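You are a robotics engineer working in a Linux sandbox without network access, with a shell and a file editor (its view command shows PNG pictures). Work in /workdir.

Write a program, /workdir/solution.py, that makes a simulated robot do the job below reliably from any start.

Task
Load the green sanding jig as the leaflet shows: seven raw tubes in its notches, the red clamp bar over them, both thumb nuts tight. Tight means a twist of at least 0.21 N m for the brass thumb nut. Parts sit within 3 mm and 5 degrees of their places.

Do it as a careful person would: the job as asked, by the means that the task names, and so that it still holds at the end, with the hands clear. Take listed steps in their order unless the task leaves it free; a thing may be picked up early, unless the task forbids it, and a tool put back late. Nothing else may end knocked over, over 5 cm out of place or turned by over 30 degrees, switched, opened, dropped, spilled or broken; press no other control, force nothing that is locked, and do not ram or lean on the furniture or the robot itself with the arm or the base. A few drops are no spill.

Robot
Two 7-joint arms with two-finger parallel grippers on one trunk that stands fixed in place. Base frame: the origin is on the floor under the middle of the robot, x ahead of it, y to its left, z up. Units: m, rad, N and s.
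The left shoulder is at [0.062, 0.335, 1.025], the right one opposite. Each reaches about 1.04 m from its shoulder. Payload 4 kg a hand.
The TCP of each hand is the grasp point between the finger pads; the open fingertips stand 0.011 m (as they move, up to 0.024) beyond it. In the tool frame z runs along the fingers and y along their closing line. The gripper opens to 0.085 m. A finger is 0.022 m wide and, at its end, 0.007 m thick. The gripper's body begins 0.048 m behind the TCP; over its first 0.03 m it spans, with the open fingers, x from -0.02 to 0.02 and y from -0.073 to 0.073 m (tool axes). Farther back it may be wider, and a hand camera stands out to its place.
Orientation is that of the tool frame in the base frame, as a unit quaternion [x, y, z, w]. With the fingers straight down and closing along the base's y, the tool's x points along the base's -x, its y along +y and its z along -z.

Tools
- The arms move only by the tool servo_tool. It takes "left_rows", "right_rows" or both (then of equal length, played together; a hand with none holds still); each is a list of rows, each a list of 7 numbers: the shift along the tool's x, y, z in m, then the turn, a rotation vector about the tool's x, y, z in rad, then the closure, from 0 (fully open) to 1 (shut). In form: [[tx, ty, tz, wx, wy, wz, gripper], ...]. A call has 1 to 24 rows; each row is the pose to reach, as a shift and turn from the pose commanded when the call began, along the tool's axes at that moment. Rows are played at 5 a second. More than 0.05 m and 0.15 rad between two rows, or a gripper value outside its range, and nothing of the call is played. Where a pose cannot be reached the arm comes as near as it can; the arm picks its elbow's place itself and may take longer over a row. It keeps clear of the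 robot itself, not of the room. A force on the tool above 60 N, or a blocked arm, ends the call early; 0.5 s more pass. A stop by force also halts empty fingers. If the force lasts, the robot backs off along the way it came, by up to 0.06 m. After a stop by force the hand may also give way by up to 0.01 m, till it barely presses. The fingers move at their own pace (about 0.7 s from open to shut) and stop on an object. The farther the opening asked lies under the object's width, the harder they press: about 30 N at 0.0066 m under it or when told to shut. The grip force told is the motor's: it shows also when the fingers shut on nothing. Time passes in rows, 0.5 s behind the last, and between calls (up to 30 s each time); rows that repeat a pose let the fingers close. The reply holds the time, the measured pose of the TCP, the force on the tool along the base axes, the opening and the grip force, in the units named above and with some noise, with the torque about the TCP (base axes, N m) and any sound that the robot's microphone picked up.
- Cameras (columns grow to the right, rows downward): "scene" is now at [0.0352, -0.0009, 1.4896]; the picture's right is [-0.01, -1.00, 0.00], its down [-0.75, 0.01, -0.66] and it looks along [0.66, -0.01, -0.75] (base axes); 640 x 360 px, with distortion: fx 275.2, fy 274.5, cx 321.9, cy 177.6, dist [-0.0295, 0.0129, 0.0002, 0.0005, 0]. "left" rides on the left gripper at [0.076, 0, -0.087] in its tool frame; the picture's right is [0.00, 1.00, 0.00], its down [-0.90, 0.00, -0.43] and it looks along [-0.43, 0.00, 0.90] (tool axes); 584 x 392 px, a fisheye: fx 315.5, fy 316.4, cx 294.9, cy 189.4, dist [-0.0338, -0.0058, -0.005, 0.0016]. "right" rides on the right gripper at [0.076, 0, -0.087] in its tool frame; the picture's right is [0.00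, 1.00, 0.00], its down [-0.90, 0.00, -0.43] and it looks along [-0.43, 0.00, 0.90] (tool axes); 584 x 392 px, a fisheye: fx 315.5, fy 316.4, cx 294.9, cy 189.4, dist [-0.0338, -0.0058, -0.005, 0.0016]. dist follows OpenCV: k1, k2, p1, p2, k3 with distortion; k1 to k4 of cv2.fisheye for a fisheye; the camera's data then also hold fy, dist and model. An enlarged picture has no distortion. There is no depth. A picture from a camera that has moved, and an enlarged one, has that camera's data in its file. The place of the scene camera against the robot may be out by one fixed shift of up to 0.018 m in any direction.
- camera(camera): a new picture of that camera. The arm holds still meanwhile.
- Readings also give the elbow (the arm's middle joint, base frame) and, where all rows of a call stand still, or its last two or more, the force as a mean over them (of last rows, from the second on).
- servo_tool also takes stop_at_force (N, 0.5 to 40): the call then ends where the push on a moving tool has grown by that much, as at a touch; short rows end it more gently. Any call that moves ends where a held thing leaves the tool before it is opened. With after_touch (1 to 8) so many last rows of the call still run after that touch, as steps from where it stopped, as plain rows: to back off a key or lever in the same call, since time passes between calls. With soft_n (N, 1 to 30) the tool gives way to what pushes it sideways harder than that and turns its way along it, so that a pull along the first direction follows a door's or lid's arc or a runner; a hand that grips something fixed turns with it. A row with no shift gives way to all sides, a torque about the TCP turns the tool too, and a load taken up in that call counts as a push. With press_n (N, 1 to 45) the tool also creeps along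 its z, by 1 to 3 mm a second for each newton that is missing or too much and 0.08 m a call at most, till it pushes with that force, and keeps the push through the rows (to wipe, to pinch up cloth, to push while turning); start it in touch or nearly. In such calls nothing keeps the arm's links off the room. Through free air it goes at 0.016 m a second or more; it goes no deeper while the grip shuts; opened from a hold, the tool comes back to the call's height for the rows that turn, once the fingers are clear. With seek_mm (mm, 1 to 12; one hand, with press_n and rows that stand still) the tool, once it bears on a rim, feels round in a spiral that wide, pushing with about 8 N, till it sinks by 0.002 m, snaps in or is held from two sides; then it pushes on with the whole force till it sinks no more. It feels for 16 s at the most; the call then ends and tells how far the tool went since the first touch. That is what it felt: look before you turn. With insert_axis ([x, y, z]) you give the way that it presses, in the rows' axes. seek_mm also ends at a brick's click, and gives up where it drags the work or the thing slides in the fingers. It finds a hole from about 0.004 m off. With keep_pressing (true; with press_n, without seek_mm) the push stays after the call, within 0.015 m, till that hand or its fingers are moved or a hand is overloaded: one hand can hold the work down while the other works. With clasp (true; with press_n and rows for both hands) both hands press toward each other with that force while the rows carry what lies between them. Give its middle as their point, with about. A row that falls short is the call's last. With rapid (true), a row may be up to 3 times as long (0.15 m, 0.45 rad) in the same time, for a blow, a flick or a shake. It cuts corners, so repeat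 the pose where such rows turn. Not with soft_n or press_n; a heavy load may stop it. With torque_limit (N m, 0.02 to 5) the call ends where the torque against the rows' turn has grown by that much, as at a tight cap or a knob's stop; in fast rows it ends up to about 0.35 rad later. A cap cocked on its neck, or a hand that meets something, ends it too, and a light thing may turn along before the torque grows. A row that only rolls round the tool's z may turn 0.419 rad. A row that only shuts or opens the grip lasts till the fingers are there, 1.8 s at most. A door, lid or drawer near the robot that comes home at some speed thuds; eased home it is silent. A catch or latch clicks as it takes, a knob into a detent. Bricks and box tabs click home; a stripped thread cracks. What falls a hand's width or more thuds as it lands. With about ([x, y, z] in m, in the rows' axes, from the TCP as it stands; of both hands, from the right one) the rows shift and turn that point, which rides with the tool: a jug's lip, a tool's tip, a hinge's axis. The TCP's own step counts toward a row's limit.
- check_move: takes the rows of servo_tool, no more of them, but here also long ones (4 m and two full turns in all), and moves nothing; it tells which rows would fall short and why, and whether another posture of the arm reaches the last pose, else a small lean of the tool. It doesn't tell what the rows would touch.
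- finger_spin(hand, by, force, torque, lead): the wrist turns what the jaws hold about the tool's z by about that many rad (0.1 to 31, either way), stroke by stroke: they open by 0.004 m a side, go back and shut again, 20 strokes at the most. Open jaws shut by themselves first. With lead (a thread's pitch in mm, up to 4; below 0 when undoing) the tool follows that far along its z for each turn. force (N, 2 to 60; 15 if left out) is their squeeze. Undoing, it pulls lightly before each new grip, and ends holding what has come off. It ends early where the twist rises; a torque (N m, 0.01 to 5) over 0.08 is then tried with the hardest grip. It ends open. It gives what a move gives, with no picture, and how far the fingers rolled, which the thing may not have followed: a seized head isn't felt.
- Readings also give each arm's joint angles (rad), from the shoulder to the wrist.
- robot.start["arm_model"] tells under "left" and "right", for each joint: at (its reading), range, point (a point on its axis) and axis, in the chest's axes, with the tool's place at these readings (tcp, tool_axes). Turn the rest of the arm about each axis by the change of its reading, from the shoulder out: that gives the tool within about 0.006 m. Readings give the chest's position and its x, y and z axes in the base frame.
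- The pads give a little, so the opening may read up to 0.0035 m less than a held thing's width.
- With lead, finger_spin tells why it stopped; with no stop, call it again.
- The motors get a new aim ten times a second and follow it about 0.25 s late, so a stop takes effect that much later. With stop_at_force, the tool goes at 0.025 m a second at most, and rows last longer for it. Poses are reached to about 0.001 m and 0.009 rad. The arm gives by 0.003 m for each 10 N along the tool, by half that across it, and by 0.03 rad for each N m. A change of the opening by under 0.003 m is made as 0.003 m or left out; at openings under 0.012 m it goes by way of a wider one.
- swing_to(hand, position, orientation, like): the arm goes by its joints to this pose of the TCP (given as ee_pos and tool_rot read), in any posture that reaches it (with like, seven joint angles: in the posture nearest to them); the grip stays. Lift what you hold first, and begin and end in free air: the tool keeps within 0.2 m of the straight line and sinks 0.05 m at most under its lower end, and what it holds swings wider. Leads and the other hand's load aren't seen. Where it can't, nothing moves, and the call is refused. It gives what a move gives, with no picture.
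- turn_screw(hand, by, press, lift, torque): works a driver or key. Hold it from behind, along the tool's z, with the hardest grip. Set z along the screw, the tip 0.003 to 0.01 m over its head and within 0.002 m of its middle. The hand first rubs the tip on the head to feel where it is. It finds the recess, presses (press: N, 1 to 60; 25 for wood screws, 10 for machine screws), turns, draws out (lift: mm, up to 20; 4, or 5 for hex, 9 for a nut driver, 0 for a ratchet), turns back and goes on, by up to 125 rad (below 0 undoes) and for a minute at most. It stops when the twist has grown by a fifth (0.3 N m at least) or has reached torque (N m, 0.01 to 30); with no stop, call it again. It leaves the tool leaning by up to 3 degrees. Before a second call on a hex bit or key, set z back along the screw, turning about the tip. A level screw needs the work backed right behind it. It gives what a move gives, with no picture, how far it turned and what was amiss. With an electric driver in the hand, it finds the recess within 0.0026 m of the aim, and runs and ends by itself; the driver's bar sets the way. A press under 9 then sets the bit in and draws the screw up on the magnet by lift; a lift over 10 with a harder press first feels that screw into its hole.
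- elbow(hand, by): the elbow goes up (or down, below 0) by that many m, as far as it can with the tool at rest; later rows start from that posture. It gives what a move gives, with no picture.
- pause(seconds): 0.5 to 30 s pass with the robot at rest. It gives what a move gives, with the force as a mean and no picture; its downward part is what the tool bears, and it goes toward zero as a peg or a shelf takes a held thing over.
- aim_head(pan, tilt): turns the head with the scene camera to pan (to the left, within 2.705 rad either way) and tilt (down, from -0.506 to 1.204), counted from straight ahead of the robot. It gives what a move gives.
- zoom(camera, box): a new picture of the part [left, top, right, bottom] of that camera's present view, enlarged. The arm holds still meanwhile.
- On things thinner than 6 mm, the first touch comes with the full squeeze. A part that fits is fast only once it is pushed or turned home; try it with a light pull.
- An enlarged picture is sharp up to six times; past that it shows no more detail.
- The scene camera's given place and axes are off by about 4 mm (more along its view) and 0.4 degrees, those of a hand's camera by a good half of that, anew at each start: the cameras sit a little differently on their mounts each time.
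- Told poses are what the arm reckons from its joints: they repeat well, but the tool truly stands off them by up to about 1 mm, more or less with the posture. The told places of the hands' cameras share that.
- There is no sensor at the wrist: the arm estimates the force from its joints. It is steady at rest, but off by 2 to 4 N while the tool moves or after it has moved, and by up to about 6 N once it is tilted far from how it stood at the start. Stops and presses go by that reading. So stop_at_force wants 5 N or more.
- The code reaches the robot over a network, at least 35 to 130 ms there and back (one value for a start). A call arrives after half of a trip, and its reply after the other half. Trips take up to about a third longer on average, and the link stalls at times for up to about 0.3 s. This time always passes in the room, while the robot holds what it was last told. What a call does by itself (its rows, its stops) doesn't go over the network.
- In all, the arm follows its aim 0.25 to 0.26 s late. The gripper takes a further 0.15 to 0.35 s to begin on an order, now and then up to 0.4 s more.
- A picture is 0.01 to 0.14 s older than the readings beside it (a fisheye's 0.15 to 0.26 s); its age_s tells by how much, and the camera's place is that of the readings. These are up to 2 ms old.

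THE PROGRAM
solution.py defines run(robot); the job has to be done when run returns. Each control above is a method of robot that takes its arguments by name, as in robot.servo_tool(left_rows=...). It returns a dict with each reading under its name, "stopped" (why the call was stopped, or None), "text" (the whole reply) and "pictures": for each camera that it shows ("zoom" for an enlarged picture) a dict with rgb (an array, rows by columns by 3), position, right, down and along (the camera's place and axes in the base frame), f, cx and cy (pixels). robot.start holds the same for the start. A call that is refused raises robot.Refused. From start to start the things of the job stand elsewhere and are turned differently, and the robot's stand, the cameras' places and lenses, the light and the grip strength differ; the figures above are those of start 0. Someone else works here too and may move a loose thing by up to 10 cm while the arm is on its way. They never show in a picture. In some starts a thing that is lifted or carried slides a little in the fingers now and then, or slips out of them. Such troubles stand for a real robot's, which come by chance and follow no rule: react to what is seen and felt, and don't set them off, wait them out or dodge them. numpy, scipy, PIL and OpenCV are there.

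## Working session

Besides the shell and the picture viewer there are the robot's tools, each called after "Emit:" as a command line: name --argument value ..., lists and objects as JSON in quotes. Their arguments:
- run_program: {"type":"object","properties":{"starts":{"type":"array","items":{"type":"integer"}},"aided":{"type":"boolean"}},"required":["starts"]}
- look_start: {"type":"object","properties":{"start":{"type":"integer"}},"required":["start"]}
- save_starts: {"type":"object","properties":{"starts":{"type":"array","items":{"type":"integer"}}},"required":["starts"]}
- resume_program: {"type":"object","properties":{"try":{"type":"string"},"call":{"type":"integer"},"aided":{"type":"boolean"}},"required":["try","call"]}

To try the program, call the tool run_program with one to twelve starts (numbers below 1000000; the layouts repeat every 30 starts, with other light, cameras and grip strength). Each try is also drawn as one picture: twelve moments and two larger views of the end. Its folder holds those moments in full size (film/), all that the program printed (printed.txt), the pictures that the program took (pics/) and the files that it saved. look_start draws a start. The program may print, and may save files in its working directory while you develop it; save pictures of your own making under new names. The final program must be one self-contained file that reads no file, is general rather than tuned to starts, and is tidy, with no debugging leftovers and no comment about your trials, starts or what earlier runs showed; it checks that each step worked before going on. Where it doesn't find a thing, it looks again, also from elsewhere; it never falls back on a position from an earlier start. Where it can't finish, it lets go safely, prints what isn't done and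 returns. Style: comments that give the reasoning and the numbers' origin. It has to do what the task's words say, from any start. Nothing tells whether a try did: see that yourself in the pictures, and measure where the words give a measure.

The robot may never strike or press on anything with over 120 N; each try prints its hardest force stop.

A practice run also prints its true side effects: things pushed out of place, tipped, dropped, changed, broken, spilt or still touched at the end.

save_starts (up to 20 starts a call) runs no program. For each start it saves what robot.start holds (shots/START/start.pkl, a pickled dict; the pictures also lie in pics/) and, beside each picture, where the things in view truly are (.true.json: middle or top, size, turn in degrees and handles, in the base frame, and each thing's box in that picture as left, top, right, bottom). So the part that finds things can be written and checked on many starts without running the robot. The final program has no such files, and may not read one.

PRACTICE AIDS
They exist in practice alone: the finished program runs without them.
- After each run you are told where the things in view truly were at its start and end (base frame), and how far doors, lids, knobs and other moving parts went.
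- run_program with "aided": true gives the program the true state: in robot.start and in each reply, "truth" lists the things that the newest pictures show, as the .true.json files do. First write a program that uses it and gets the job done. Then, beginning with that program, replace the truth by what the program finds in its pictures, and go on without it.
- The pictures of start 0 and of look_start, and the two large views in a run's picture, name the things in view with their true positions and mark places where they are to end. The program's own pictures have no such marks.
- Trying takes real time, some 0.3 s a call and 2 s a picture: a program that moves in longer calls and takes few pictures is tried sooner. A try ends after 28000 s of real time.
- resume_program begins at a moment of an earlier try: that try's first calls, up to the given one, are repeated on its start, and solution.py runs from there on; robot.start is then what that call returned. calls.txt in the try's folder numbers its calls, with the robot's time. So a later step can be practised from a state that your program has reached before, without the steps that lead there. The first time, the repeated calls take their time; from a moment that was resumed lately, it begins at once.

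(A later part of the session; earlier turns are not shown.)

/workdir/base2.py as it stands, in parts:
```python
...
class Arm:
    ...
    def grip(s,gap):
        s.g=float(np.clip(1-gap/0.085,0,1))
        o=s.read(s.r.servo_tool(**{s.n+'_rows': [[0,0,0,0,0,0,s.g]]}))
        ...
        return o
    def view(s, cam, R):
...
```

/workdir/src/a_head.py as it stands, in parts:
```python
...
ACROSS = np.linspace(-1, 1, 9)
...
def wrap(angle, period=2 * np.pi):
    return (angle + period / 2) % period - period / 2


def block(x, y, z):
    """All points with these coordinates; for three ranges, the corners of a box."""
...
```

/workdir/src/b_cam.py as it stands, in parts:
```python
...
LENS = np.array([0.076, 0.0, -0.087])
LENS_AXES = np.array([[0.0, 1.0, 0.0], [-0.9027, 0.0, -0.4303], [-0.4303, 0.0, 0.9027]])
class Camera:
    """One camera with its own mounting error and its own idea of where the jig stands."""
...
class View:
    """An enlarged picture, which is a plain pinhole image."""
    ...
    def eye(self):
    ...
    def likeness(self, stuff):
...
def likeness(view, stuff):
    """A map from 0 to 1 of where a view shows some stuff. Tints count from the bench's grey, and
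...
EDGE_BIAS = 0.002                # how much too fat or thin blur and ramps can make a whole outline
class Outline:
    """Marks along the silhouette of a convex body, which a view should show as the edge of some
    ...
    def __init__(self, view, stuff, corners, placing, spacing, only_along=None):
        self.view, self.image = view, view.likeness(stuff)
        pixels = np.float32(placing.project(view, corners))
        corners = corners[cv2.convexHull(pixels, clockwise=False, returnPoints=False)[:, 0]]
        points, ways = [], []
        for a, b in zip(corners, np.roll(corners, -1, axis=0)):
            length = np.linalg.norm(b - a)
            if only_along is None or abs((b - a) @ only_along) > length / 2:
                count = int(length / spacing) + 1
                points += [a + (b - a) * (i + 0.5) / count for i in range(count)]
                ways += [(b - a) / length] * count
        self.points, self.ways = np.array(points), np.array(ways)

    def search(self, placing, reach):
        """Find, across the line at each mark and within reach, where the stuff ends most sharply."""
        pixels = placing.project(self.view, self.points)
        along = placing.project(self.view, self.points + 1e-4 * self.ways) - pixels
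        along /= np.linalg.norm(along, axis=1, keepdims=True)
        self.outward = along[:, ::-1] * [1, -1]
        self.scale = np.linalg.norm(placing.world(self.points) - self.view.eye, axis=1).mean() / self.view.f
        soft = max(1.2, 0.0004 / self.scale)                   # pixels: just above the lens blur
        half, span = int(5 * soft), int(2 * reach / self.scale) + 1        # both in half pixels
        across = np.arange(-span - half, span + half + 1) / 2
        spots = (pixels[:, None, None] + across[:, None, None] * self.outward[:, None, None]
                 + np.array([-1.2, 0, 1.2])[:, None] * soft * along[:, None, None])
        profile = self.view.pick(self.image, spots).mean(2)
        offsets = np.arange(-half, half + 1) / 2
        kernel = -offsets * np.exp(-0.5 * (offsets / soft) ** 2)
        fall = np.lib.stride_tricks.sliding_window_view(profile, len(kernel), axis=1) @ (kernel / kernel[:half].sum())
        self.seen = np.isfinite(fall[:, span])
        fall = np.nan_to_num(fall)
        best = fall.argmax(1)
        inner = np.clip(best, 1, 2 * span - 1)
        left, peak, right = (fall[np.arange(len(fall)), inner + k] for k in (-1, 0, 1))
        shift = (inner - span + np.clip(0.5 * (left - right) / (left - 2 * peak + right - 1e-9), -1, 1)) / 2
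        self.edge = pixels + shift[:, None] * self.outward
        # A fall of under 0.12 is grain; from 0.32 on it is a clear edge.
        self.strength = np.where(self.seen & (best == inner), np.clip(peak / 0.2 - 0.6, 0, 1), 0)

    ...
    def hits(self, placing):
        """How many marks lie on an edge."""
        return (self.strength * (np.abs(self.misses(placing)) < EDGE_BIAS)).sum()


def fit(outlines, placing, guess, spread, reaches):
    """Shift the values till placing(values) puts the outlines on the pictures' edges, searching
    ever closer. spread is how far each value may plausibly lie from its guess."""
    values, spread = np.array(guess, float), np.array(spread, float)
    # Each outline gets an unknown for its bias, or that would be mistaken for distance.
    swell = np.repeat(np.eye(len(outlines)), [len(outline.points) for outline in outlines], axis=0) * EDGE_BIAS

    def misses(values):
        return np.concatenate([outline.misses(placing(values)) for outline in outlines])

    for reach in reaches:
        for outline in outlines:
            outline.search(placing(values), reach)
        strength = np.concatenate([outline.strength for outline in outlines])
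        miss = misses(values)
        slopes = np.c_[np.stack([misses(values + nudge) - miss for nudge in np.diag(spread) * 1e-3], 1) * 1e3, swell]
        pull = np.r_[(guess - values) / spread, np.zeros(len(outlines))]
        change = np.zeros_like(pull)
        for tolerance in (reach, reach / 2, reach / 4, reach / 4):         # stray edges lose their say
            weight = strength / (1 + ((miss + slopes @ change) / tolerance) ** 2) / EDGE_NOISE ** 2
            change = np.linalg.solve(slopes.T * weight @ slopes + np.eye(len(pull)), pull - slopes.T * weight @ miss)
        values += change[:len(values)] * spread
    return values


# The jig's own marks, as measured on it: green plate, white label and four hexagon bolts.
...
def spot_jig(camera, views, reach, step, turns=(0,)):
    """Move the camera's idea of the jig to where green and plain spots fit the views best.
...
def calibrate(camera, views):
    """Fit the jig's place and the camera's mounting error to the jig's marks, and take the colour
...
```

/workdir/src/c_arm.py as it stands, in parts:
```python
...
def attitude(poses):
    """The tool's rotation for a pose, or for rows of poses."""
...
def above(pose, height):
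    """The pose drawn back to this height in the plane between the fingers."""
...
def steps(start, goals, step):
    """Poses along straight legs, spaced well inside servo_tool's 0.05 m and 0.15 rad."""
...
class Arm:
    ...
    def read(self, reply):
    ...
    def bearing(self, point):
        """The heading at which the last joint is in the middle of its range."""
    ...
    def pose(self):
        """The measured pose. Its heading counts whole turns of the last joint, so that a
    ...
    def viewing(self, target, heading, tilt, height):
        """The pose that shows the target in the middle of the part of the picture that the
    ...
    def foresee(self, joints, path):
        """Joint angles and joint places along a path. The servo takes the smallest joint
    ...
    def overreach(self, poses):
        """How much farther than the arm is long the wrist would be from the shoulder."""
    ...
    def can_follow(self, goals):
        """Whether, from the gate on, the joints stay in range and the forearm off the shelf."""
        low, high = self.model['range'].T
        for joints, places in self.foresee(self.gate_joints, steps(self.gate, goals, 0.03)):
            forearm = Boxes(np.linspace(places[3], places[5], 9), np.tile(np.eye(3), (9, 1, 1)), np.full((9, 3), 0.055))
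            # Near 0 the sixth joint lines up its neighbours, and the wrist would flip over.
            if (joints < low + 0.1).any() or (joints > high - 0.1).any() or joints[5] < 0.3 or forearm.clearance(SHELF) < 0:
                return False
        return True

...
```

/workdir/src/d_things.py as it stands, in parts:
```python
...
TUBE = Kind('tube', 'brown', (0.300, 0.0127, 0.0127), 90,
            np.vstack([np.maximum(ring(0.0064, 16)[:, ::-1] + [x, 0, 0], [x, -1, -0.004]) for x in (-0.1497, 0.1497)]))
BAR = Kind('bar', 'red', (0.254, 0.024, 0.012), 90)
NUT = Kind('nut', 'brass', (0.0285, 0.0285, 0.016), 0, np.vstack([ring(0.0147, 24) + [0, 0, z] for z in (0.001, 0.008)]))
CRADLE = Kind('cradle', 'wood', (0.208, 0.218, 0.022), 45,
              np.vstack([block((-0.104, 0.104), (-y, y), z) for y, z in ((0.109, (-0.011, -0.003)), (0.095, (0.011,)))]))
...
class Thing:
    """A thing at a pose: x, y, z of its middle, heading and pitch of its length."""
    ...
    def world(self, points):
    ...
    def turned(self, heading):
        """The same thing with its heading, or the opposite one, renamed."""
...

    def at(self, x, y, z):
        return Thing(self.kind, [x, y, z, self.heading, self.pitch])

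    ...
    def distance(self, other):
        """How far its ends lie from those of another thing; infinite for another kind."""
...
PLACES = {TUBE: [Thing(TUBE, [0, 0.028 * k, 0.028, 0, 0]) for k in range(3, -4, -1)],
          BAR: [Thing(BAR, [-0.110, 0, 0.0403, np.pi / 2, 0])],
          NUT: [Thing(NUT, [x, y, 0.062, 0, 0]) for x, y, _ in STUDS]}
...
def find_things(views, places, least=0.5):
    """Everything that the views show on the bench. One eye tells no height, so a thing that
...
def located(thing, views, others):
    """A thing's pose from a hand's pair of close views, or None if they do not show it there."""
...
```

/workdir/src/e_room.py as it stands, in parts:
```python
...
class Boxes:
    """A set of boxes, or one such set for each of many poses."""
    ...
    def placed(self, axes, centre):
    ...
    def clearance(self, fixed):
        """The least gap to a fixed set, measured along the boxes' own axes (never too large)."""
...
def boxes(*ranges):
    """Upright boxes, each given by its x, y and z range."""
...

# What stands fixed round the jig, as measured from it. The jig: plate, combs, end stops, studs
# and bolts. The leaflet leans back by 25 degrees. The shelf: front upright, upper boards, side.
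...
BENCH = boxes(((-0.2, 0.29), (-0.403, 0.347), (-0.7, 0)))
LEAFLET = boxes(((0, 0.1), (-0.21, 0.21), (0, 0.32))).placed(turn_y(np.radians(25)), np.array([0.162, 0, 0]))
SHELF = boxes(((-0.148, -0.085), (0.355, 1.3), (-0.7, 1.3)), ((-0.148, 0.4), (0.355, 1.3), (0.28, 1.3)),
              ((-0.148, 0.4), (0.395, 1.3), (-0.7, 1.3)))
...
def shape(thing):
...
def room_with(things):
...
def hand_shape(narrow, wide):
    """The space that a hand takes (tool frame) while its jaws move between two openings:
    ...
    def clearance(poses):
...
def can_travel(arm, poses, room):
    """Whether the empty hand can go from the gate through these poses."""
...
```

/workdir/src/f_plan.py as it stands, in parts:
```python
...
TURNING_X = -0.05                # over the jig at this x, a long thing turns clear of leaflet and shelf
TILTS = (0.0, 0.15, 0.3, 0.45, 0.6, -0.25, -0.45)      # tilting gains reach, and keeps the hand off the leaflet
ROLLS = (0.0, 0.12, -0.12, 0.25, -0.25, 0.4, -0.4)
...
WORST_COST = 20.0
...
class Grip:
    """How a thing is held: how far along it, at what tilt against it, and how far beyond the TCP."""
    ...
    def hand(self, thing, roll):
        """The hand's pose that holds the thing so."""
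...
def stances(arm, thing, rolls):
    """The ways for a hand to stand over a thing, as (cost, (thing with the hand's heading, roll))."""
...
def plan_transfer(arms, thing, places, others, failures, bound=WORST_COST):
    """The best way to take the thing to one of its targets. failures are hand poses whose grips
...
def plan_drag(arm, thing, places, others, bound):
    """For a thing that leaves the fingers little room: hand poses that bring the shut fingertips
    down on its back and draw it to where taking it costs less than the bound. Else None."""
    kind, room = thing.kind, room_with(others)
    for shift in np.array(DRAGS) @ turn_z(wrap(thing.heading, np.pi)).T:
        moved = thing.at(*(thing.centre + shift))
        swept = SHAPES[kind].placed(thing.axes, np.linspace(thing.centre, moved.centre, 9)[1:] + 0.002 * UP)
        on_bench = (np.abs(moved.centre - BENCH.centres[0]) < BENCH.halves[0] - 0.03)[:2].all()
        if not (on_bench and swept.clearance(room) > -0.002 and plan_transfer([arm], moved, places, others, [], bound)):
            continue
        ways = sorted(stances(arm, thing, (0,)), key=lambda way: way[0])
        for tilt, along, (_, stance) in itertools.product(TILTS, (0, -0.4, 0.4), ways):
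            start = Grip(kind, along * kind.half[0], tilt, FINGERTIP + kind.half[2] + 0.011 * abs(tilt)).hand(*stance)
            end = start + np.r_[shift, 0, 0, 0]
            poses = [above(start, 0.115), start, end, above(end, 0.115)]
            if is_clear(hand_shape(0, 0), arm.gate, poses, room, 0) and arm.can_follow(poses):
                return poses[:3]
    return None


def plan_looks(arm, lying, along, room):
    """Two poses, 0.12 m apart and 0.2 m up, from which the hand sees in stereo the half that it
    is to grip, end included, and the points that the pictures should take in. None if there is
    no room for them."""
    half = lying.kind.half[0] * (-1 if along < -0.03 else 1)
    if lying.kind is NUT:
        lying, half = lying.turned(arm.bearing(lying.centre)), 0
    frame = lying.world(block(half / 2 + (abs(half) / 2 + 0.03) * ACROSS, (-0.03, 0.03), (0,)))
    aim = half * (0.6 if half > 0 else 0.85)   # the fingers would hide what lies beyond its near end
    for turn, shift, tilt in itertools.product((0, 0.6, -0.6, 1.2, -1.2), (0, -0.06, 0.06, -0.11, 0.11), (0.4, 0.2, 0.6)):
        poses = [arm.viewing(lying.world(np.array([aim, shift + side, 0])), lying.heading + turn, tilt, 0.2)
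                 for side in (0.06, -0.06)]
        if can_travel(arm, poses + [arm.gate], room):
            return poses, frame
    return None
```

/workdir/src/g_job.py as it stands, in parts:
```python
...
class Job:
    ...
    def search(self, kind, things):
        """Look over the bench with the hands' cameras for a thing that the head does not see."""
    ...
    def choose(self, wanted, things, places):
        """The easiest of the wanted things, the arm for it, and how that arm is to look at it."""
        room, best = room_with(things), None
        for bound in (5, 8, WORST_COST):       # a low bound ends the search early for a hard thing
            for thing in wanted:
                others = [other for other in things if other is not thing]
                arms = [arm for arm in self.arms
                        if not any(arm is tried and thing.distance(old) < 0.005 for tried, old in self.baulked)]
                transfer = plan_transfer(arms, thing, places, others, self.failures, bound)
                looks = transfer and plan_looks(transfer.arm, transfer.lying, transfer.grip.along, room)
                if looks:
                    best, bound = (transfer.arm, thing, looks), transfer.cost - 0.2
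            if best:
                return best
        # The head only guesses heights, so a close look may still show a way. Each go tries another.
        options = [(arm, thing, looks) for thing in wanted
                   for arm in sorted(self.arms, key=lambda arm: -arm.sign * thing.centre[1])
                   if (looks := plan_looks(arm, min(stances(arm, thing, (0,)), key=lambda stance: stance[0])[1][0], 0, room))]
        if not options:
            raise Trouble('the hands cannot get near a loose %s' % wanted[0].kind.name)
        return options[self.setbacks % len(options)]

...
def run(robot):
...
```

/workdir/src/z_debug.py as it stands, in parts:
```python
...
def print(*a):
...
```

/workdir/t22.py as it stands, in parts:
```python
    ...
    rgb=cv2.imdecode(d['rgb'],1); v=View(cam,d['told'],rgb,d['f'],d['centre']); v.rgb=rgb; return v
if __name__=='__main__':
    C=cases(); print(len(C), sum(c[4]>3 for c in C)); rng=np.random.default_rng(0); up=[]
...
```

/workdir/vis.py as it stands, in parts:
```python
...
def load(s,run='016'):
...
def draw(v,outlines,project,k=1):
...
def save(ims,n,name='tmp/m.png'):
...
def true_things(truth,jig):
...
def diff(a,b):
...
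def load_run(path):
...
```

View /workdir/tmp/m.png

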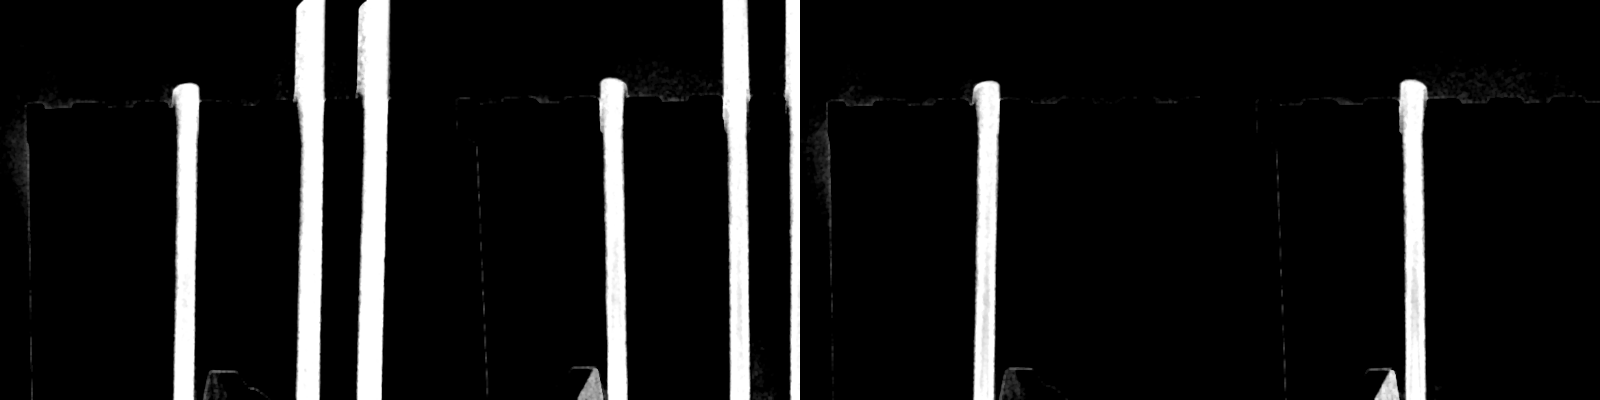

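```bash
cd /workdir && cat runs/04[45]_*/log.txt runs/053_*/log.txt | grep "located tube" | grep -o "sup [0-9.]*" | awk '{print $2}' | sort -n | awk '{a[NR]=$1} END{print NR, a[1],a[2],a[3],a[5],a[10],a[int(NR/10)],a[int(NR/2)]}'; grep -c "not where" runs/04[45]_*/log.txt runs/03[01]_*/*.txt | grep -v ":0"
python3 - <<'E'
def sub(p, old, new):
    s=open(p).read(); assert s.count(old)==1, (p, old, s.count(old)); open(p,'w').write(s.replace(old,new))
sub('src/b_cam.py','''        """How many marks lie on an edge."""
        return (self.strength * (np.abs(self.misses(placing)) < EDGE_BIAS)).sum()
''','''        """How many marks lie on an edge, once the whole outline's bias is taken off."""
        misses = self.misses(placing)
        bias = np.clip(self.strength @ misses / (self.strength.sum() + 1), -EDGE_BIAS, EDGE_BIAS)
        return self.strength @ (np.abs(misses - bias) < EDGE_BIAS)
''')
E
python3 t28.py | grep "^\[ -"; nproc
```

```text
430 0.37 0.42 0.42 0.53 0.57 0.67 0.69
runs/030_start311/log.txt:1
runs/030_start311/printed.txt:1
[ -39.74 -226.97   23.07   -8.67   15.9 ] [ -39.74 -226.97   23.07   -8.67   15.9 ] [ -39.31 -226.86   21.97   -7.39   19.73] 0.2558139534883721
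[ -39.84 -226.96   23.21   -8.79   15.42] [ -39.84 -226.96   23.21   -8.79   15.42] [ -39.36 -226.72   22.13   -8.36   18.16] 0.20930232558139536
[ -39.89 -227.05   23.26   -9.38   13.72] [ -39.89 -227.05   23.26   -9.38   13.72] [ -39.62 -227.18   22.84   -7.78   17.32] 0.3023255813953488
[ -40.04 -227.05   23.24   -9.31   15.05] [ -40.04 -227.05   23.24   -9.31   15.05] [ -39.63 -227.13   22.68   -8.17   18.62] 0.3023255813953488
2
```

```bash
cd /workdir && cat >> t28.py <<'E'
ims=[]
for v in views:
    o=Outline(v,'brown',TUBE.corners,r2,0.008); o.search(close,0.002)
    m=o.misses(close)*1000
    print('seen',o.seen.sum(),'of',len(o.seen)); print(np.round(m[o.seen],1)); print(np.round(o.strength[o.seen],1))
    ims.append(draw(v,[o],close.project))
save(ims,2)
E
python3 t28.py | tail -12
```

```text
[[0.22 0.21 0.14 0.11 0.13 0.18 0.18]
 [0.36 0.29 0.11 0.08 0.11 0.18 0.31]] [ 0.11 -0.16 -0.18 -0.03 -0.19 -0.3   0.16]
[[0.2  0.18 0.13 0.11 0.15 0.22 0.18]
 [0.33 0.16 0.09 0.08 0.13 0.3  0.31]] [ 0.12 -0.31 -0.13  0.04 -0.2  -0.31  0.35]
seen 40 of 92
[ 1.2  0.9  1.   1.5  1.7  1.3  1.5  1.4  1.5  1.5  1.6  1.6  1.4  1.3  1.3  1.2  2.   2.   2.   1.6  1.6  2.   2.   1.6  1.6  2.   2.   2.   1.6  2.   1.4 -0.9  0.6
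  1.   1.3  1.5  1.7  2.   2.   2. ]
[1. 1. 1. 1. 1. 1. 1. 1. 1. 1. 1. 1. 1. 1. 1. 1. 0. 0. 0. 0. 0. 0. 0. 0. 0. 0. 0. 0. 0. 0. 1. 1. 1. 1. 1. 1. 1. 0. 0. 0.]
seen 40 of 92
[ 1.3  1.4  1.4  1.7  1.7  2.   2.   2.   2.   1.9  2.   2.   2.   0.2  0.2  1.   2.   2.   2.   1.5  1.2  1.1  0.9  0.6 -1.2  1.   1.6  2.   2.   2.   2.   1.9  2.
  1.9  2.   2.   2.   2.   1.6  1.6]
[1. 1. 1. 1. 1. 0. 0. 0. 0. 1. 0. 0. 0. 1. 1. 1. 0. 0. 0. 1. 1. 1. 1. 1. 1. 1. 1. 0. 0. 0. 0. 1. 0. 1. 0. 0. 0. 0. 0. 0.]
```

View /workdir/tmp/m.png

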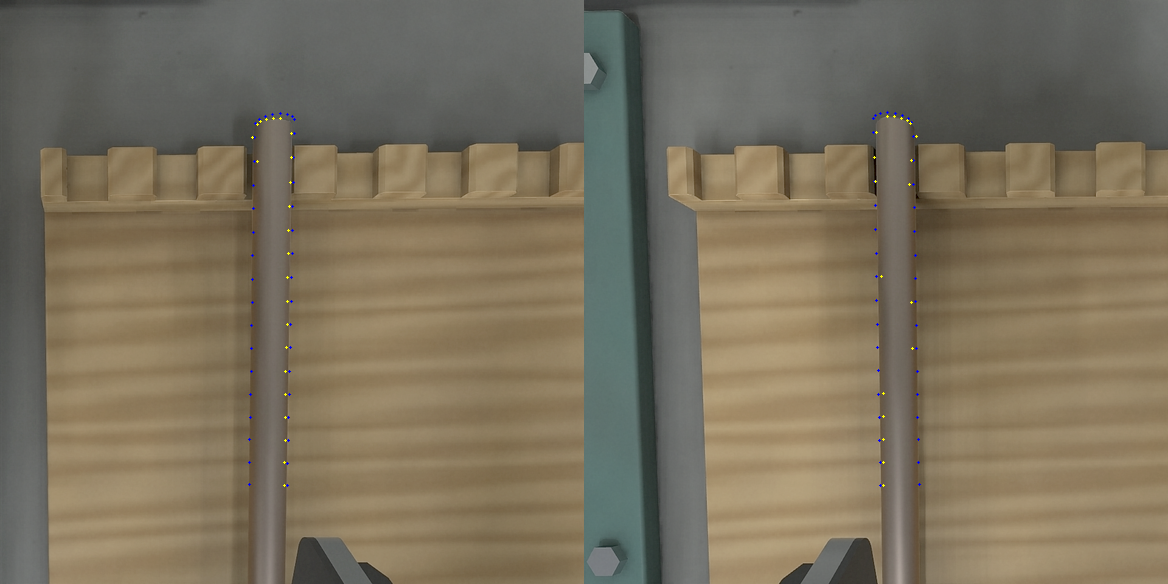

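```bash
cd /workdir && cp old/src_049/b_cam.py src/b_cam.py && cat > t29.py <<'E'
"""located() on stored runs: t29.py OUT run..."""
from vis import *
import re
from multiprocessing import Pool
K={'tube':TUBE,'bar':BAR,'nut':NUT}
def one(d):
    V=load_run(d); ns=sorted(V); out=[]; n=None; first=False
    for l in open(f'runs/{d}/log.txt'):
        m=re.match(r'\[(\d+)\] t \d+ survey',l)
        if m: n=int(m[1]); first=True
        m=re.match(r'\s+located (\w+)\[([^\]]*)\]',l)
        if m and first and m[1]!='nut':
            first=False
            i=ns.index(n); hv=[V[ns[i-1]],V[n]]; views=[V[ns[i+1]],V[ns[i+2]]]
            if views[1].camera.name=='scene': continue
            th=Thing(K[m[1]],np.array(m[2].split(),float)/[1000,1000,1000,57.3,57.3]); th.views=hv
            T=views[1].T; r=located(th,views,[t for t in T if t.kind is CRADLE] or [Thing(CRADLE,[-.01,-.26,.011,0,0])])
            c=[t for t in T if t.kind is th.kind]
            if not c: continue
            t=min(c,key=lambda t:np.linalg.norm(t.centre-th.centre))
            out.append((d,n,m[1],np.linalg.norm(t.centre-th.centre),None if r is None else diff(r,t),r and r.support))
            for v in hv+views: v.maps.clear()
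    return out
if __name__=='__main__':
    ds=[d[5:] for r in sys.argv[2:] for d in sorted(glob.glob(f'runs/{r}_start*'))]
    with Pool(2) as p: R=sum(p.map(one,ds,1),[])
    pickle.dump(R,open(sys.argv[1],'wb'))
    print('none',[(r[0],r[1]) for r in R if r[4] is None])
    for k in('tube','bar'):
        E=np.array([r[4] for r in R if r[2]==k and r[4] is not None and r[3]<0.02]); S=np.sort([r[5] for r in R if r[2]==k and r[4] is not None])
        print(k,len(E),'mean',E.mean(0),'sd',E.std(0),'max',np.abs(E).max(0),'sup',S[:5],np.median(S))
E
export OMP_NUM_THREADS=1; time python3 t29.py tmp/before.pkl 053 045
```

```text
none [('053_start461', 100), ('053_start461', 166), ('053_start461', 175), ('053_start461', 184), ('053_start461', 193)]
tube 176 mean [ 0.38 -0.38 -0.    2.99 -0.74] sd [0.58 0.59 0.38 5.45 6.91] max [ 1.93  1.64  2.65 14.98 67.64] sup [0.53 0.56 0.56 0.56 0.57] 0.6976744186046512
bar 27 mean [-0.15 -0.09  0.02 -1.11  0.  ] sd [0.54 0.35 0.01 4.63 0.  ] max [1.31 1.08 0.03 8.72 0.  ] sup [0.79 0.86 0.87 0.87 0.9 ] 0.922977701378031
real	0m12.755s
user	0m22.069s
sys	0m2.311s
```

```bash
cd /workdir && python3 - <<'E'
def sub(p, old, new):
    s=open(p).read(); assert s.count(old)==1, (p, old, s.count(old)); open(p,'w').write(s.replace(old,new))
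p='src/b_cam.py'
sub(p,'''        self.view, self.image = view, view.likeness(stuff)
''','''        self.view, self.image = view, view.likeness(stuff)
        self.bias = 0.0          # how far outside the true edge the stuff seems to end
''')
sub(p,'''        soft = max(1.2,''','''        pixels = pixels + self.bias / self.scale * self.outward
        soft = max(1.2,''')
sub(p,'''(np.abs(self.misses(placing)) < EDGE_BIAS)''','''(np.abs(self.misses(placing) + self.bias) < EDGE_BIAS)''')
sub(p,'''        values += change[:len(values)] * spread
''','''        values += change[:len(values)] * spread
        for outline, share in zip(outlines, change[len(values):]):
            outline.bias = np.clip(share, -1, 1) * EDGE_BIAS
''')
E
export OMP_NUM_THREADS=1; time python3 t29.py tmp/after.pkl 053 045
```

```text
none []
tube 181 mean [ 0.38 -0.44  0.    3.43 -0.72] sd [0.68 0.67 0.37 5.79 6.82] max [ 2.07  1.93  2.63 15.8  67.62] sup [0.53 0.58 0.58 0.58 0.61] 0.6976744186046512
bar 27 mean [-0.16 -0.09  0.02 -1.09  0.  ] sd [0.54 0.35 0.01 4.67 0.  ] max [1.31 1.08 0.03 8.72 0.  ] sup [0.64 0.66 0.79 0.81 0.9 ] 0.9225552761159188
real	0m12.521s
user	0m22.136s
sys	0m1.737s
```

```bash
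cd /workdir && cat > t30.py <<'E'
"""calibration and survey on stored runs: t30.py run..."""
import sys,glob,os
import vis
from vis import *
if os.environ.get('OLD'): exec(open('old/src_049/b_cam.py').read(),vis.__dict__); from vis import *
import re
from multiprocessing import Pool
def one(d):
    D=pickle.load(open(f'runs/{d}/views.pkl','rb')); L=D['log']; jig=np.r_[D['jig'][:2],0]
    cams={n:Camera(None,n,None,[0.7,0,0],None if n=='scene' else True) for n in('scene','left','right')}
    mk=lambda e:View(cams[e['cam']],e['told'],cv2.imdecode(e['rgb'],1),e['f'],e['centre'])
    V=[mk(e) for e in L[:14]]; S=cams['scene']; out=[]
    spot_jig(S,[V[0]],0.2,0.008,np.radians(np.arange(-12,13,4))); spot_jig(S,V[1:4],0.016,0.002,np.radians(np.arange(-3,4))); q=[calibrate(S,V[1:4])]
    for n in('left','right'):
        vs=[v for v in V if v.camera.name==n]; cams[n].setting[:3]=S.jig; spot_jig(cams[n],vs,0.04,0.002); q.append(calibrate(cams[n],vs)); out.append((cams[n].jig-jig)*1000)
    ns=[int(m[1]) for l in open(f'runs/{d}/log.txt') if (m:=re.match(r'\[(\d+)\] t \d+ survey',l))]; ds={TUBE:[],BAR:[],NUT:[]}
    for n in ns[7],ns[-1]:
        hv=[mk(e) for e in L if e['n'] in(n-1,n)]; T=true_things([e for e in L if e['n']==n][0]['truth'],D['jig'])
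        seats=PLACES[TUBE]+PLACES[BAR]+PLACES[NUT]; th=find_things(hv,seats)
        for p in seats:
            if min([p.distance(t) for t in T])<0.003 and (p.kind is not TUBE or n==ns[7]): ds[p.kind].append(min(p.distance(t) for t in th)*1000)
    return out,q,[max(v+[0]) for v in ds.values()]
if __name__=='__main__':
    ds=[d[5:] for r in sys.argv[1:] for d in sorted(glob.glob(f'runs/{r}_start*'))]
    with Pool(2) as p: R=p.map(one,ds,1)
    E=np.array([r[0] for r in R]); print('cal mean',E.mean(0).ravel(),'sd',E.std(0).ravel(),'max',np.abs(E).max(0).ravel()); print('q min',np.min([r[1] for r in R],0))
    S=np.sort([r[2] for r in R],0); print('seated worst',S[-4:].T.ravel(),'med',np.median(S,0))
E
export OMP_NUM_THREADS=1; time OLD=1 python3 t30.py 053 045 044;  python3 t30.py 053 045 044
```

```text
cal mean [-0.02  0.06 -0.69  0.12 -0.18 -0.4 ] sd [0.52 0.6  1.92 0.74 0.53 1.4 ] max [1.48 1.47 5.46 2.44 1.41 3.94]
q min [0.69 0.7  0.66]
seated worst [2.72 2.73 2.81 4.07 1.66 1.67 1.83 1.86 2.03 2.09 2.18 5.7 ] med [1.71 1.05 1.69]
cal mean [-0.02  0.07 -0.67  0.12 -0.17 -0.41] sd [0.51 0.6  1.77 0.74 0.52 1.43] max [1.47 1.48 4.17 2.45 1.42 4.74]
q min [0.71 0.69 0.68]
seated worst [2.76 2.82 3.05 4.13 1.7  1.72 1.89 1.91 2.08 2.09 2.2  5.73] med [1.68 1.08 1.73]
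real	1m6.084s
user	2m6.988s
sys	0m3.887s
```

```bash
cd /workdir; cat t25.py | head -30; python3 - <<'E'
import json,glob,numpy as np,pickle
for s in range(30):
    st=json.load(open(glob.glob(f'shots/{s}/pics/*scene*.true.json')[0]))
    L=st if isinstance(st,list) else st.get('things',st)
    print(s,[(np.round(t['centre'][:2],3).tolist()) for t in L if t['name']=='brass thumb nut'],end='; ')
E
```

```text
exec(open('vis.py').read())
from multiprocessing import Pool
class Fake:
    def __init__(s,n): s.start=pickle.load(open(f'shots/{n}/start.pkl','rb'))
def one(i):
    rng=np.random.default_rng(i); job=Job(Fake(0)); jig=[rng.choice([.685,.735]),rng.choice([-.072,-.022,.028,.078,.128]),0]
    for a in job.arms: a.eye.setting[:3]=jig
    others=PLACES[TUBE]+PLACES[BAR]+[Thing(CRADLE,[0,-0.262,0.011,0,0])]
    others+=[PLACES[NUT][0]] if rng.random()<.5 else [Thing(NUT,[rng.uniform(-.15,.1),rng.uniform(.2,.3),.008,0,0])]
    where=rng.choice(['bench','tubes','cradle','plate'],p=[.6,.25,.05,.1])
    p=rng.choice([.68,np.pi/2,np.pi]) if where!='tubes' else rng.choice([.7,2.2,2.6]); h=rng.uniform(0,6.28)
    c={'bench':[rng.uniform(-.17,.14),rng.uniform(.15,.32),nut_rest(p)],'tubes':[rng.uniform(-.07,.08),0.014+0.028*rng.integers(-3,3),.038],
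       'cradle':[rng.uniform(-.06,.06),rng.uniform(-.33,-.2),nut_rest(p)+.008],'plate':[rng.uniform(-.02,.1),.112,nut_rest(p)+.01]}[where]
    if where=='tubes': h=rng.choice([-1,1])*np.pi/2
    nut=Thing(NUT,[*c,h,p]); out='%d %s %s %s p%.0f h%.0f:'%(i,jig[:2],where,np.int32(nut.centre*1000),np.degrees(p),np.degrees(h))
    if any(o.kind is NUT and o.distance(nut)<.035 for o in others): return out+' skip'
    for go in range(5):
        t0=time.time()
        try: arm,_,_=job.choose([Thing(NUT,[*nut.centre,0,0])],others+[],PLACES[NUT][1:])
        except Trouble: return out+' NOLOOK'
        t=plan_transfer([arm],nut,PLACES[NUT][1:],others,[])
        if not t:
            out+=' noplan %s %.0fs'%(arm.side,time.time()-t0)
            if plan_drag(arm,nut,PLACES[NUT][1:],others,WORST_COST): return out+' drag %.0fs'%(time.time()-t0)
            job.baulked.append((arm,Thing(NUT,[*nut.centre,0,0]))); job.setbacks+=1
            if job.setbacks>1: return out+' STUCK'
            continue
        out+=' [%s t%.2f b%.0f h%.0f>t%.2f h%.0f q%.0f c%.0f %.0fs]'%(arm.side[0],t.take[4],t.grip.beyond*1000,np.degrees(t.take[3]),t.put[4],np.degrees(t.put[3]),np.degrees(t.target.pitch),t.cost,time.time()-t0)
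        q=abs(t.target.pitch)
        if q<.6: return out
0 [[0.584, 0.228], [0.708, 0.257]]; 1 [[0.593, 0.355], [0.528, 0.277]]; 2 [[0.804, 0.304], [0.712, 0.298]]; 3 [[0.608, 0.25], [0.772, 0.242]]; 4 [[0.683, 0.253], [0.799, 0.226]]; 5 [[0.756, 0.234], [0.547, 0.23]]; 6 [[0.785, 0.244], [0.578, 0.331]]; 7 [[0.635, 0.29], [0.53, 0.249]]; 8 [[0.613, 0.325], [0.704, 0.325]]; 9 [[0.644, 0.351], [0.788, 0.321]]; 10 [[0.714, 0.308], [0.789, 0.299]]; 11 [[0.562, 0.348], [0.721, 0.352]]; 12 [[0.649, 0.425], [0.835, 0.371]]; 13 [[0.793, 0.277], [0.725, 0.31]]; 14 [[0.639, 0.258], [0.735, 0.234]]; 15 [[0.74, 0.337], [0.549, 0.311]]; 16 [[0.664, 0.349], [0.544, 0.376]]; 17 [[0.67, 0.29], [0.724, 0.344]]; 18 [[0.693, 0.255], [0.608, 0.252]]; 19 [[0.66, 0.392], [0.552, 0.359]]; 20 [[0.793, 0.371], [0.658, 0.361]]; 21 [[0.571, 0.249], [0.699, 0.219]]; 22 [[0.59, 0.314], [0.831, 0.344]]; 23 [[0.662, 0.263], [0.837, 0.239]]; 24 [[0.728, 0.222], [0.833, 0.17]]; 25 [[0.62, 0.271], [0.753, 0.218]]; 26 [[0.78, 0.404], [0.663, 0.422]]; 27 [[0.76, 0.223], [0.574, 0.221]]; 28 [[0.771, 0.348], [0.589, 0.336]]; 29 [[0.644, 0.401], [0.731, 0.422]]; 
```

```bash
cd /workdir && cat > t31.py <<'E'
"""map of where a nut can be looked at and taken. lower case = target badly framed"""
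from vis import *
from multiprocessing import Pool
class Fake:
    def __init__(s,n): s.start=pickle.load(open(f'shots/{n}/start.pkl','rb'))
XS=np.arange(-0.18,0.28,0.04); YS=(0.33,0.30,0.27,0.24,0.21,0.18,0.15)
if len(sys.argv)>1: XS=np.arange(0.10,0.28,0.025)
def one(a):
    jig,x,y=a; job=Job(Fake(0))
    for a in job.arms: a.eye.setting[:3]=jig
    others=PLACES[TUBE]+PLACES[BAR]+[Thing(CRADLE,[0,-0.262,0.011,0,0]),PLACES[NUT][0]]
    nut=Thing(NUT,[x,y,.008,0,0]); room=room_with(others); arm=job.arms[0]
    if shape(nut).clearance(room_with(others))<-0.002 or (x>0.145 and y<0.225): return ' ## '
    t=plan_transfer([arm],nut,PLACES[NUT][1:],others,[])
    s='T' if t else 'D' if plan_drag(arm,nut,PLACES[NUT][1:],others,WORST_COST) else '-'
    L=plan_looks(arm,nut,0,room+shape(nut))
    if not L: return s+'-  '
    up=[]
    for p in L[0]:
        R=attitude(p); loc=(nut.centre-p[:3]-R.apply(LENS))@R.apply(LENS_AXES).T; up.append(np.arctan2(-loc[1],loc[2]))
    return s+('L' if max(up)<0.5 else 'l')+'%d '%min(9,max(up)*10)
if __name__=='__main__':
  for jig in ([.685,-.022,0],[.735,.078,0]):
    with Pool(2) as p: R=p.map(one,[(jig,x,y) for y in YS for x in XS],1)
    print(jig,'\n    ',' '.join('%-4d'%(x*1000) for x in XS))
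    for i,y in enumerate(YS): print(y*1000,' '.join(R[i*len(XS):(i+1)*len(XS)]))
E
export OMP_NUM_THREADS=1; time python3 t31.py
```

```text
[0.685, -0.022, 0] 
     -180 -139 -99  -59  -19  20   60   100  140  180  220  260 
330.0 TL2  TL2  Tl6  Tl6  Tl6  Tl6  TL4  DL4  DL4  -L4  -L4  -l7 
300.0 TL2  TL2  TL2  TL2  TL2  TL2  TL2  TL2  TL2  Dl5  -L2  -L2 
270.0 TL2  TL2  TL2  TL2  TL2  TL2  TL2  TL2  TL2  TL2  -L2  -L3 
240.0 TL2  TL2  TL2  TL2  TL2  TL2  TL2  TL2  TL2  DL2  -L2  -L3 
210.0 TL2  TL2  TL2  TL2  TL2  TL2  TL2  TL2  TL2   ##   ##   ## 
180.0 TL2  TL2  TL2  TL2  TL2  TL2  TL2  TL2  TL2   ##   ##   ## 
150.0 TL2  TL2  TL2  TL2  TL2  TL2  TL2  TL2  DL2   ##   ##   ## 
[0.735, 0.078, 0] 
     -180 -139 -99  -59  -19  20   60   100  140  180  220  260 
330.0 TL2  TL2  Tl6  Tl6  TL2  TL2  DL2  DL2  -L2  -L2  -L3  -l5 
300.0 TL2  TL2  TL2  TL2  TL2  TL2  TL2  TL2  DL2  DL2  -L3  -L4 
270.0 TL2  TL2  TL2  TL2  TL2  TL2  TL2  TL2  TL2  TL2  TL3  -L4 
240.0 TL2  TL2  TL2  TL2  TL2  TL2  TL2  TL2  TL2  DL4  -l6  -l8 
210.0 TL2  TL2  TL2  TL2  TL2  TL2  TL2  TL2  TL2   ##   ##   ## 
180.0 TL2  TL2  TL2  TL2  TL2  TL2  TL2  TL2  TL2   ##   ##   ## 
150.0 TL2  TL2  TL2  TL2  TL2  TL2  TL2  TL2  DL2   ##   ##   ## 
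real	1m0.837s
user	1m58.235s
sys	0m0.723s
```

```bash
cd /workdir && cat > t27.py <<'E'
from vis import *
ims=[]
D=pickle.load(open(f'runs/053_start473/views.pkl','rb'))
print([(d['n'],d['cam'][0]) for d in D['log'][78:] if d['cam']!='scene'])
for d in [d for d in D['log'][78:] if d['cam']=='left'][:4]:
    im=cv2.imdecode(d['rgb'],1); ims.append(cv2.resize(im,(300,300)))
save(ims,4)
E
python3 t27.py
```

```text
[(295, 'r'), (297, 'r'), (305, 'l'), (307, 'l'), (315, 'r'), (317, 'r'), (325, 'l'), (327, 'l'), (335, 'r'), (337, 'r'), (345, 'l'), (347, 'l'), (355, 'r'), (357, 'r'), (365, 'l'), (367, 'l'), (375, 'r'), (377, 'r'), (385, 'l'), (387, 'l')]
```

View /workdir/tmp/m.png

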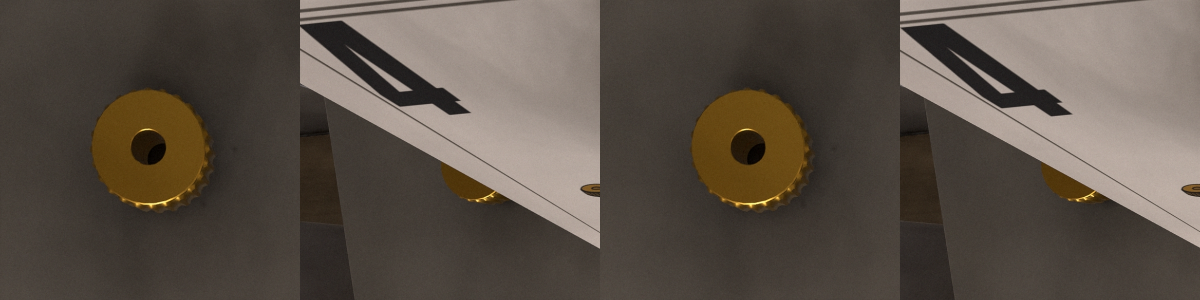

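```bash
cd /workdir && python3 - <<'E'
def sub(p, old, new):
    s=open(p).read(); assert s.count(old)==1, (p, old, s.count(old)); open(p,'w').write(s.replace(old,new))
sub('src/c_arm.py','''            forearm = Boxes(np.linspace(places[3], places[5], 9), np.tile(np.eye(3), (9, 1, 1)), np.full((9, 3), 0.055))
''','''            forearm = rod(places[3], places[5], 0.055)
''')
sub('src/e_room.py','''# What stands fixed round''','''def rod(start, end, radius):
    """A row of cubes from one point to another."""
    return boxes(*np.linspace(start, end, 12)[..., None] + [-radius, radius])


# What stands fixed round''')
sub('src/f_plan.py','TILTS = (0.0, 0.15, 0.3, 0.45, 0.6, -0.25, -0.45)      #','TILTS = (0.0, 0.15, 0.3, 0.45, 0.6, 0.8, 1.0, -0.25, -0.45)    #')
s=open('src/f_plan.py').read()
s=s[:s.index('def plan_looks')]+'''def in_sight(pose, point):
    """Whether the hand's picture, which ends 0.6 rad above its axis, shows the point past the leaflet."""
    tool = attitude(pose)
    lens = pose[:3] + tool.apply(LENS)
    _, down, along = tool.apply(LENS_AXES) @ (point - lens)
    return -down < 0.5 * along and rod(lens, point, 0.012).clearance(LEAFLET) > 0


def plan_looks(arm, lying, along, room, failures):
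    """Two poses, 0.12 m apart and 0.2 m up, from which the hand sees in stereo the half that it
    is to grip, end included, and the points that the pictures should take in. Each time that the
    thing was missed, they lie elsewhere. None if there is no room for them."""
    half = lying.kind.half[0] * (-1 if along < -0.03 else 1)
    if lying.kind is NUT:
        lying, half = lying.turned(arm.bearing(lying.centre)), 0
    frame = lying.world(block(half / 2 + (abs(half) / 2 + 0.03) * ACROSS, (-0.03, 0.03), (0,)))
    aim = half * (0.6 if half > 0 else 0.85)   # the fingers would hide what lies beyond its near end
    pairs = ([arm.viewing(lying.world(np.array([aim, shift + side, 0])), lying.heading + turn, tilt, 0.2) for side in (0.06, -0.06)]
             for turn in (0, 0.6, -0.6, 1.2, -1.2) for shift in (0, -0.06, 0.06, -0.11, 0.11) for tilt in (0.4, 0.2, 0.6, 0.8))
    pairs = (poses for poses in pairs
             if all(in_sight(pose, frame.mean(0)) for pose in poses) and can_travel(arm, poses + [arm.gate], room))
    misses = sum(np.linalg.norm(failure[:3] - lying.centre) < 0.005 for failure in failures)
    pairs = list(itertools.islice(pairs, 2 * misses + 1))
    return (pairs[-1], frame) if pairs else None
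'''
open('src/f_plan.py','w').write(s)
sub('src/g_job.py','transfer.grip.along, room)','transfer.grip.along, room, self.failures)')
sub('src/g_job.py','''        options = [(arm, thing, looks) for thing in wanted
                   for arm in sorted(self.arms, key=lambda arm: -arm.sign * thing.centre[1])
                   if (looks := plan_looks(arm, min(stances(arm, thing, (0,)), key=lambda stance: stance[0])[1][0], 0, room))]
''','''        options = [(arm, thing, looks) for thing in wanted
                   for arm in sorted(self.arms, key=lambda arm: -arm.sign * thing.centre[1])
                   if (looks := plan_looks(arm, thing.facing(arm.bearing(thing.centre)), 0, room, self.failures))]
''')
sub('src/d_things.py','''    def at(self, x, y, z):''','''    def facing(self, bearing):
        """The same thing under that one of its two headings which lies nearer to a bearing."""
        return self.turned(bearing + wrap(self.heading - bearing, np.pi))

    def at(self, x, y, z):''')
E
sed -i 's/plan_looks(arm,nut,0,room+shape(nut))/plan_looks(arm,nut,0,room+shape(nut),[])/' t31.py
export OMP_NUM_THREADS=1; time python3 t31.py far
```

```text
[0.685, -0.022, 0] 
     100  125  150  175  199  224  249  274 
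330.0 DL4  DL3  DL3  -L4  -L4  -L4  -L4  -L3 
300.0 TL2  TL2  TL2  DL4  DL4  -L2  -L3  -L3 
270.0 TL2  TL2  TL2  DL2  DL2  -L3  -L4  -L4 
240.0 TL2  TL2  TL2  DL2  DL4  -L2  --   -L2 
210.0 TL2  TL2   ##   ##   ##   ##   ##   ## 
180.0 TL2  TL2   ##   ##   ##   ##   ##   ## 
150.0 TL2  TL2   ##   ##   ##   ##   ##   ## 
[0.735, 0.078, 0] 
     100  125  150  175  199  224  249  274 
330.0 DL2  DL2  -L2  -L2  -L2  -L3  -L2  -L3 
300.0 TL2  TL2  DL2  DL2  DL2  -L3  -L4  -L3 
270.0 TL2  TL2  TL2  TL2  TL2  DL2  -L4  -L3 
240.0 TL2  TL2  TL2  DL2  DL4  -L2  -L2  -L3 
210.0 TL2  TL2   ##   ##   ##   ##   ##   ## 
180.0 TL2  TL2   ##   ##   ##   ##   ##   ## 
150.0 TL2  DL2   ##   ##   ##   ##   ##   ## 
real	1m14.526s
user	2m24.586s
sys	0m1.825s
```

```bash
cd /workdir && cat > t32.py <<'E'
from t31 import *
job=Job(Fake(0)); jig=[.685,-.022,0]
for a in job.arms: a.eye.setting[:3]=jig
arm=job.arms[0]; others=PLACES[TUBE]+PLACES[BAR]; room=room_with(others)
nut=Thing(NUT,[.22,.275,.008,0,0])
def cl(body,poses,room): poses=np.array(poses); return body.placed(attitude(poses).as_matrix(),poses[:,:3]).clearance(room)*1000
for h in np.radians([-45,-22.5,0,22.5,45,67.5]):
  for tilt in (0.45,0.6,0.7,0.8,1.0):
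    best=None
    for roll in (0,0.12,-0.12,.25,-.25):
        pose=Grip(NUT,0,tilt,0.0215).hand(nut.turned(h),roll); top=above(pose,.105); H=hand_shape(.0285,.035)
        J=list(arm.foresee(arm.gate_joints,steps(arm.gate,[top,pose],0.03)))
        r=(roll,arm.overreach([pose,top]).max()*1000,cl(H,[pose,top],LEAFLET),cl(H,[pose,top],BENCH),cl(H,[pose,top],SHELF),min(j[5] for j,_ in J),min(rod(p[3],p[5],.055).clearance(SHELF) for _,p in J)*1000)
        sc=min(-r[1],r[2],r[3]+3,r[4],(r[5]-.3)*100,r[6])
        if best is None or sc>best[0]: best=(sc,r)
    print('h%4.0f t%.2f'%(np.degrees(h),tilt),'%5.0f | roll %5.2f over %4.0f leaf %4.0f bench %4.0f shelf %4.0f q6 %.2f fore %4.0f'%(best[0],*best[1]))
E
python3 t32.py
```

```text
h -45 t0.45   -64 | roll  0.25 over  -22 leaf  -20 bench   -4 shelf  -39 q6 0.69 fore  -64
h -45 t0.60   -95 | roll  0.25 over  -49 leaf   -7 bench   -6 shelf  -65 q6 0.48 fore  -95
h -45 t0.70  -108 | roll  0.25 over  -63 leaf    3 bench   -6 shelf  -87 q6 0.35 fore -108
h -45 t0.80  -124 | roll  0.25 over  -74 leaf   13 bench   -7 shelf -107 q6 0.22 fore -124
h -45 t1.00  -127 | roll  0.25 over  -83 leaf   22 bench   -8 shelf -123 q6 -0.03 fore -127
h -22 t0.45   -28 | roll  0.25 over  -23 leaf  -28 bench   -4 shelf   28 q6 0.69 fore   -9
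h -22 t0.60   -23 | roll  0.25 over  -64 leaf  -10 bench   -6 shelf    9 q6 0.36 fore  -23
h -22 t0.70   -29 | roll  0.25 over  -87 leaf   -4 bench   -6 shelf   -7 q6 0.15 fore  -29
h -22 t0.80   -35 | roll  0.25 over -106 leaf   -1 bench   -7 shelf  -23 q6 -0.05 fore  -35
h -22 t1.00   -77 | roll  0.12 over -126 leaf   10 bench   -5 shelf  -58 q6 -0.36 fore  -77
h   0 t0.45   -12 | roll  0.00 over   -1 leaf   -8 bench    2 shelf   34 q6 0.75 fore  -12
h   0 t0.60    -8 | roll  0.12 over  -40 leaf   -8 bench   -3 shelf   53 q6 0.50 fore   21
h   0 t0.70    -2 | roll  0.12 over  -68 leaf   -1 bench   -3 shelf   51 q6 0.28 fore   32
h   0 t0.80   -17 | roll  0.25 over  -85 leaf   -0 bench   -7 shelf   58 q6 0.13 fore   81
h   0 t1.00   -57 | roll  0.25 over -125 leaf    2 bench   -8 shelf   54 q6 -0.27 fore   69
h  22 t0.45   -17 | roll -0.12 over   -6 leaf  -17 bench   -1 shelf   -2 q6 0.73 fore    8
h  22 t0.60   -20 | roll -0.12 over  -43 leaf  -20 bench   -3 shelf    5 q6 0.51 fore   32
h  22 t0.70   -15 | roll -0.12 over  -63 leaf  -15 bench   -3 shelf   10 q6 0.34 fore   45
h  22 t0.80   -12 | roll -0.12 over  -80 leaf  -12 bench   -4 shelf   15 q6 0.19 fore   57
h  22 t1.00   -18 | roll  0.12 over  -75 leaf  -18 bench   -5 shelf   72 q6 0.24 fore   92
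h  45 t0.45   -25 | roll -0.25 over  -11 leaf  -25 bench   -4 shelf  -20 q6 0.68 fore   34
h  45 t0.60   -26 | roll -0.25 over  -28 leaf  -26 bench   -6 shelf   -6 q6 0.54 fore   51
h  45 t0.70   -30 | roll -0.25 over  -37 leaf  -30 bench   -6 shelf    3 q6 0.45 fore   59
h  45 t0.80   -28 | roll -0.25 over  -42 leaf  -28 bench   -7 shelf   13 q6 0.37 fore   67
h  45 t1.00   -31 | roll -0.25 over  -41 leaf  -31 bench   -8 shelf   32 q6 0.21 fore   77
h  68 t0.45   -32 | roll -0.25 over   32 leaf  -14 bench   -4 shelf    3 q6 0.72 fore   40
h  68 t0.60   -33 | roll -0.25 over   33 leaf  -26 bench   -6 shelf   21 q6 0.63 fore   68
h  68 t0.70   -37 | roll -0.25 over   37 leaf  -33 bench   -6 shelf   34 q6 0.58 fore   50
h  68 t0.80   -43 | roll -0.25 over   43 leaf  -40 bench   -7 shelf   50 q6 0.53 fore   81
h  68 t1.00   -98 | roll -0.25 over   61 leaf  -51 bench   -8 shelf   91 q6 -0.68 fore   89
```

```bash
cd /workdir && python3 - <<'E'
def sub(p, old, new):
    s=open(p).read(); assert s.count(old)==1, (p, old, s.count(old)); open(p,'w').write(s.replace(old,new))
sub('src/f_plan.py','TILTS = (0.0, 0.15, 0.3, 0.45, 0.6, 0.8, 1.0, -0.25, -0.45)    #','TILTS = (0.0, 0.15, 0.3, 0.45, 0.6, 0.72, -0.25, -0.45)    #')
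sub('src/f_plan.py','ways = sorted(stances(arm, thing, (0,)), key=lambda way: way[0])','ways = sorted(stances(arm, thing, (0,) if kind is TUBE else ROLLS), key=lambda way: way[0])')
sub('src/f_plan.py','for tilt in (0.4, 0.2, 0.6, 0.8))','for tilt in (0.4, 0.2, 0.6))')
E
export OMP_NUM_THREADS=1; time python3 t31.py far
```

```text
[0.685, -0.022, 0] 
     100  125  150  175  199  224  249  274 
330.0 D-   D-   D-   --   --   --   --   --  
300.0 TL2  TL2  TL2  DL4  DL4  DL2  --   --  
270.0 TL2  TL2  TL2  DL2  DL2  -L3  -L4  -L4 
240.0 TL2  TL2  TL2  DL2  DL4  -L2  --   --  
210.0 TL2  TL2   ##   ##   ##   ##   ##   ## 
180.0 TL2  TL2   ##   ##   ##   ##   ##   ## 
150.0 TL2  TL2   ##   ##   ##   ##   ##   ## 
[0.735, 0.078, 0] 
     100  125  150  175  199  224  249  274 
330.0 DL2  DL2  -L2  -L2  -L2  -L3  -L2  --  
300.0 TL2  TL2  DL2  DL2  DL2  -L3  -L4  --  
270.0 TL2  TL2  TL2  TL2  TL2  DL2  -L4  --  
240.0 TL2  TL2  TL2  DL2  DL4  -L2  -L2  -L3 
210.0 TL2  TL2   ##   ##   ##   ##   ##   ## 
180.0 TL2  TL2   ##   ##   ##   ##   ##   ## 
150.0 TL2  DL2   ##   ##   ##   ##   ##   ## 
real	1m45.902s
user	3m27.318s
sys	0m2.053s
```

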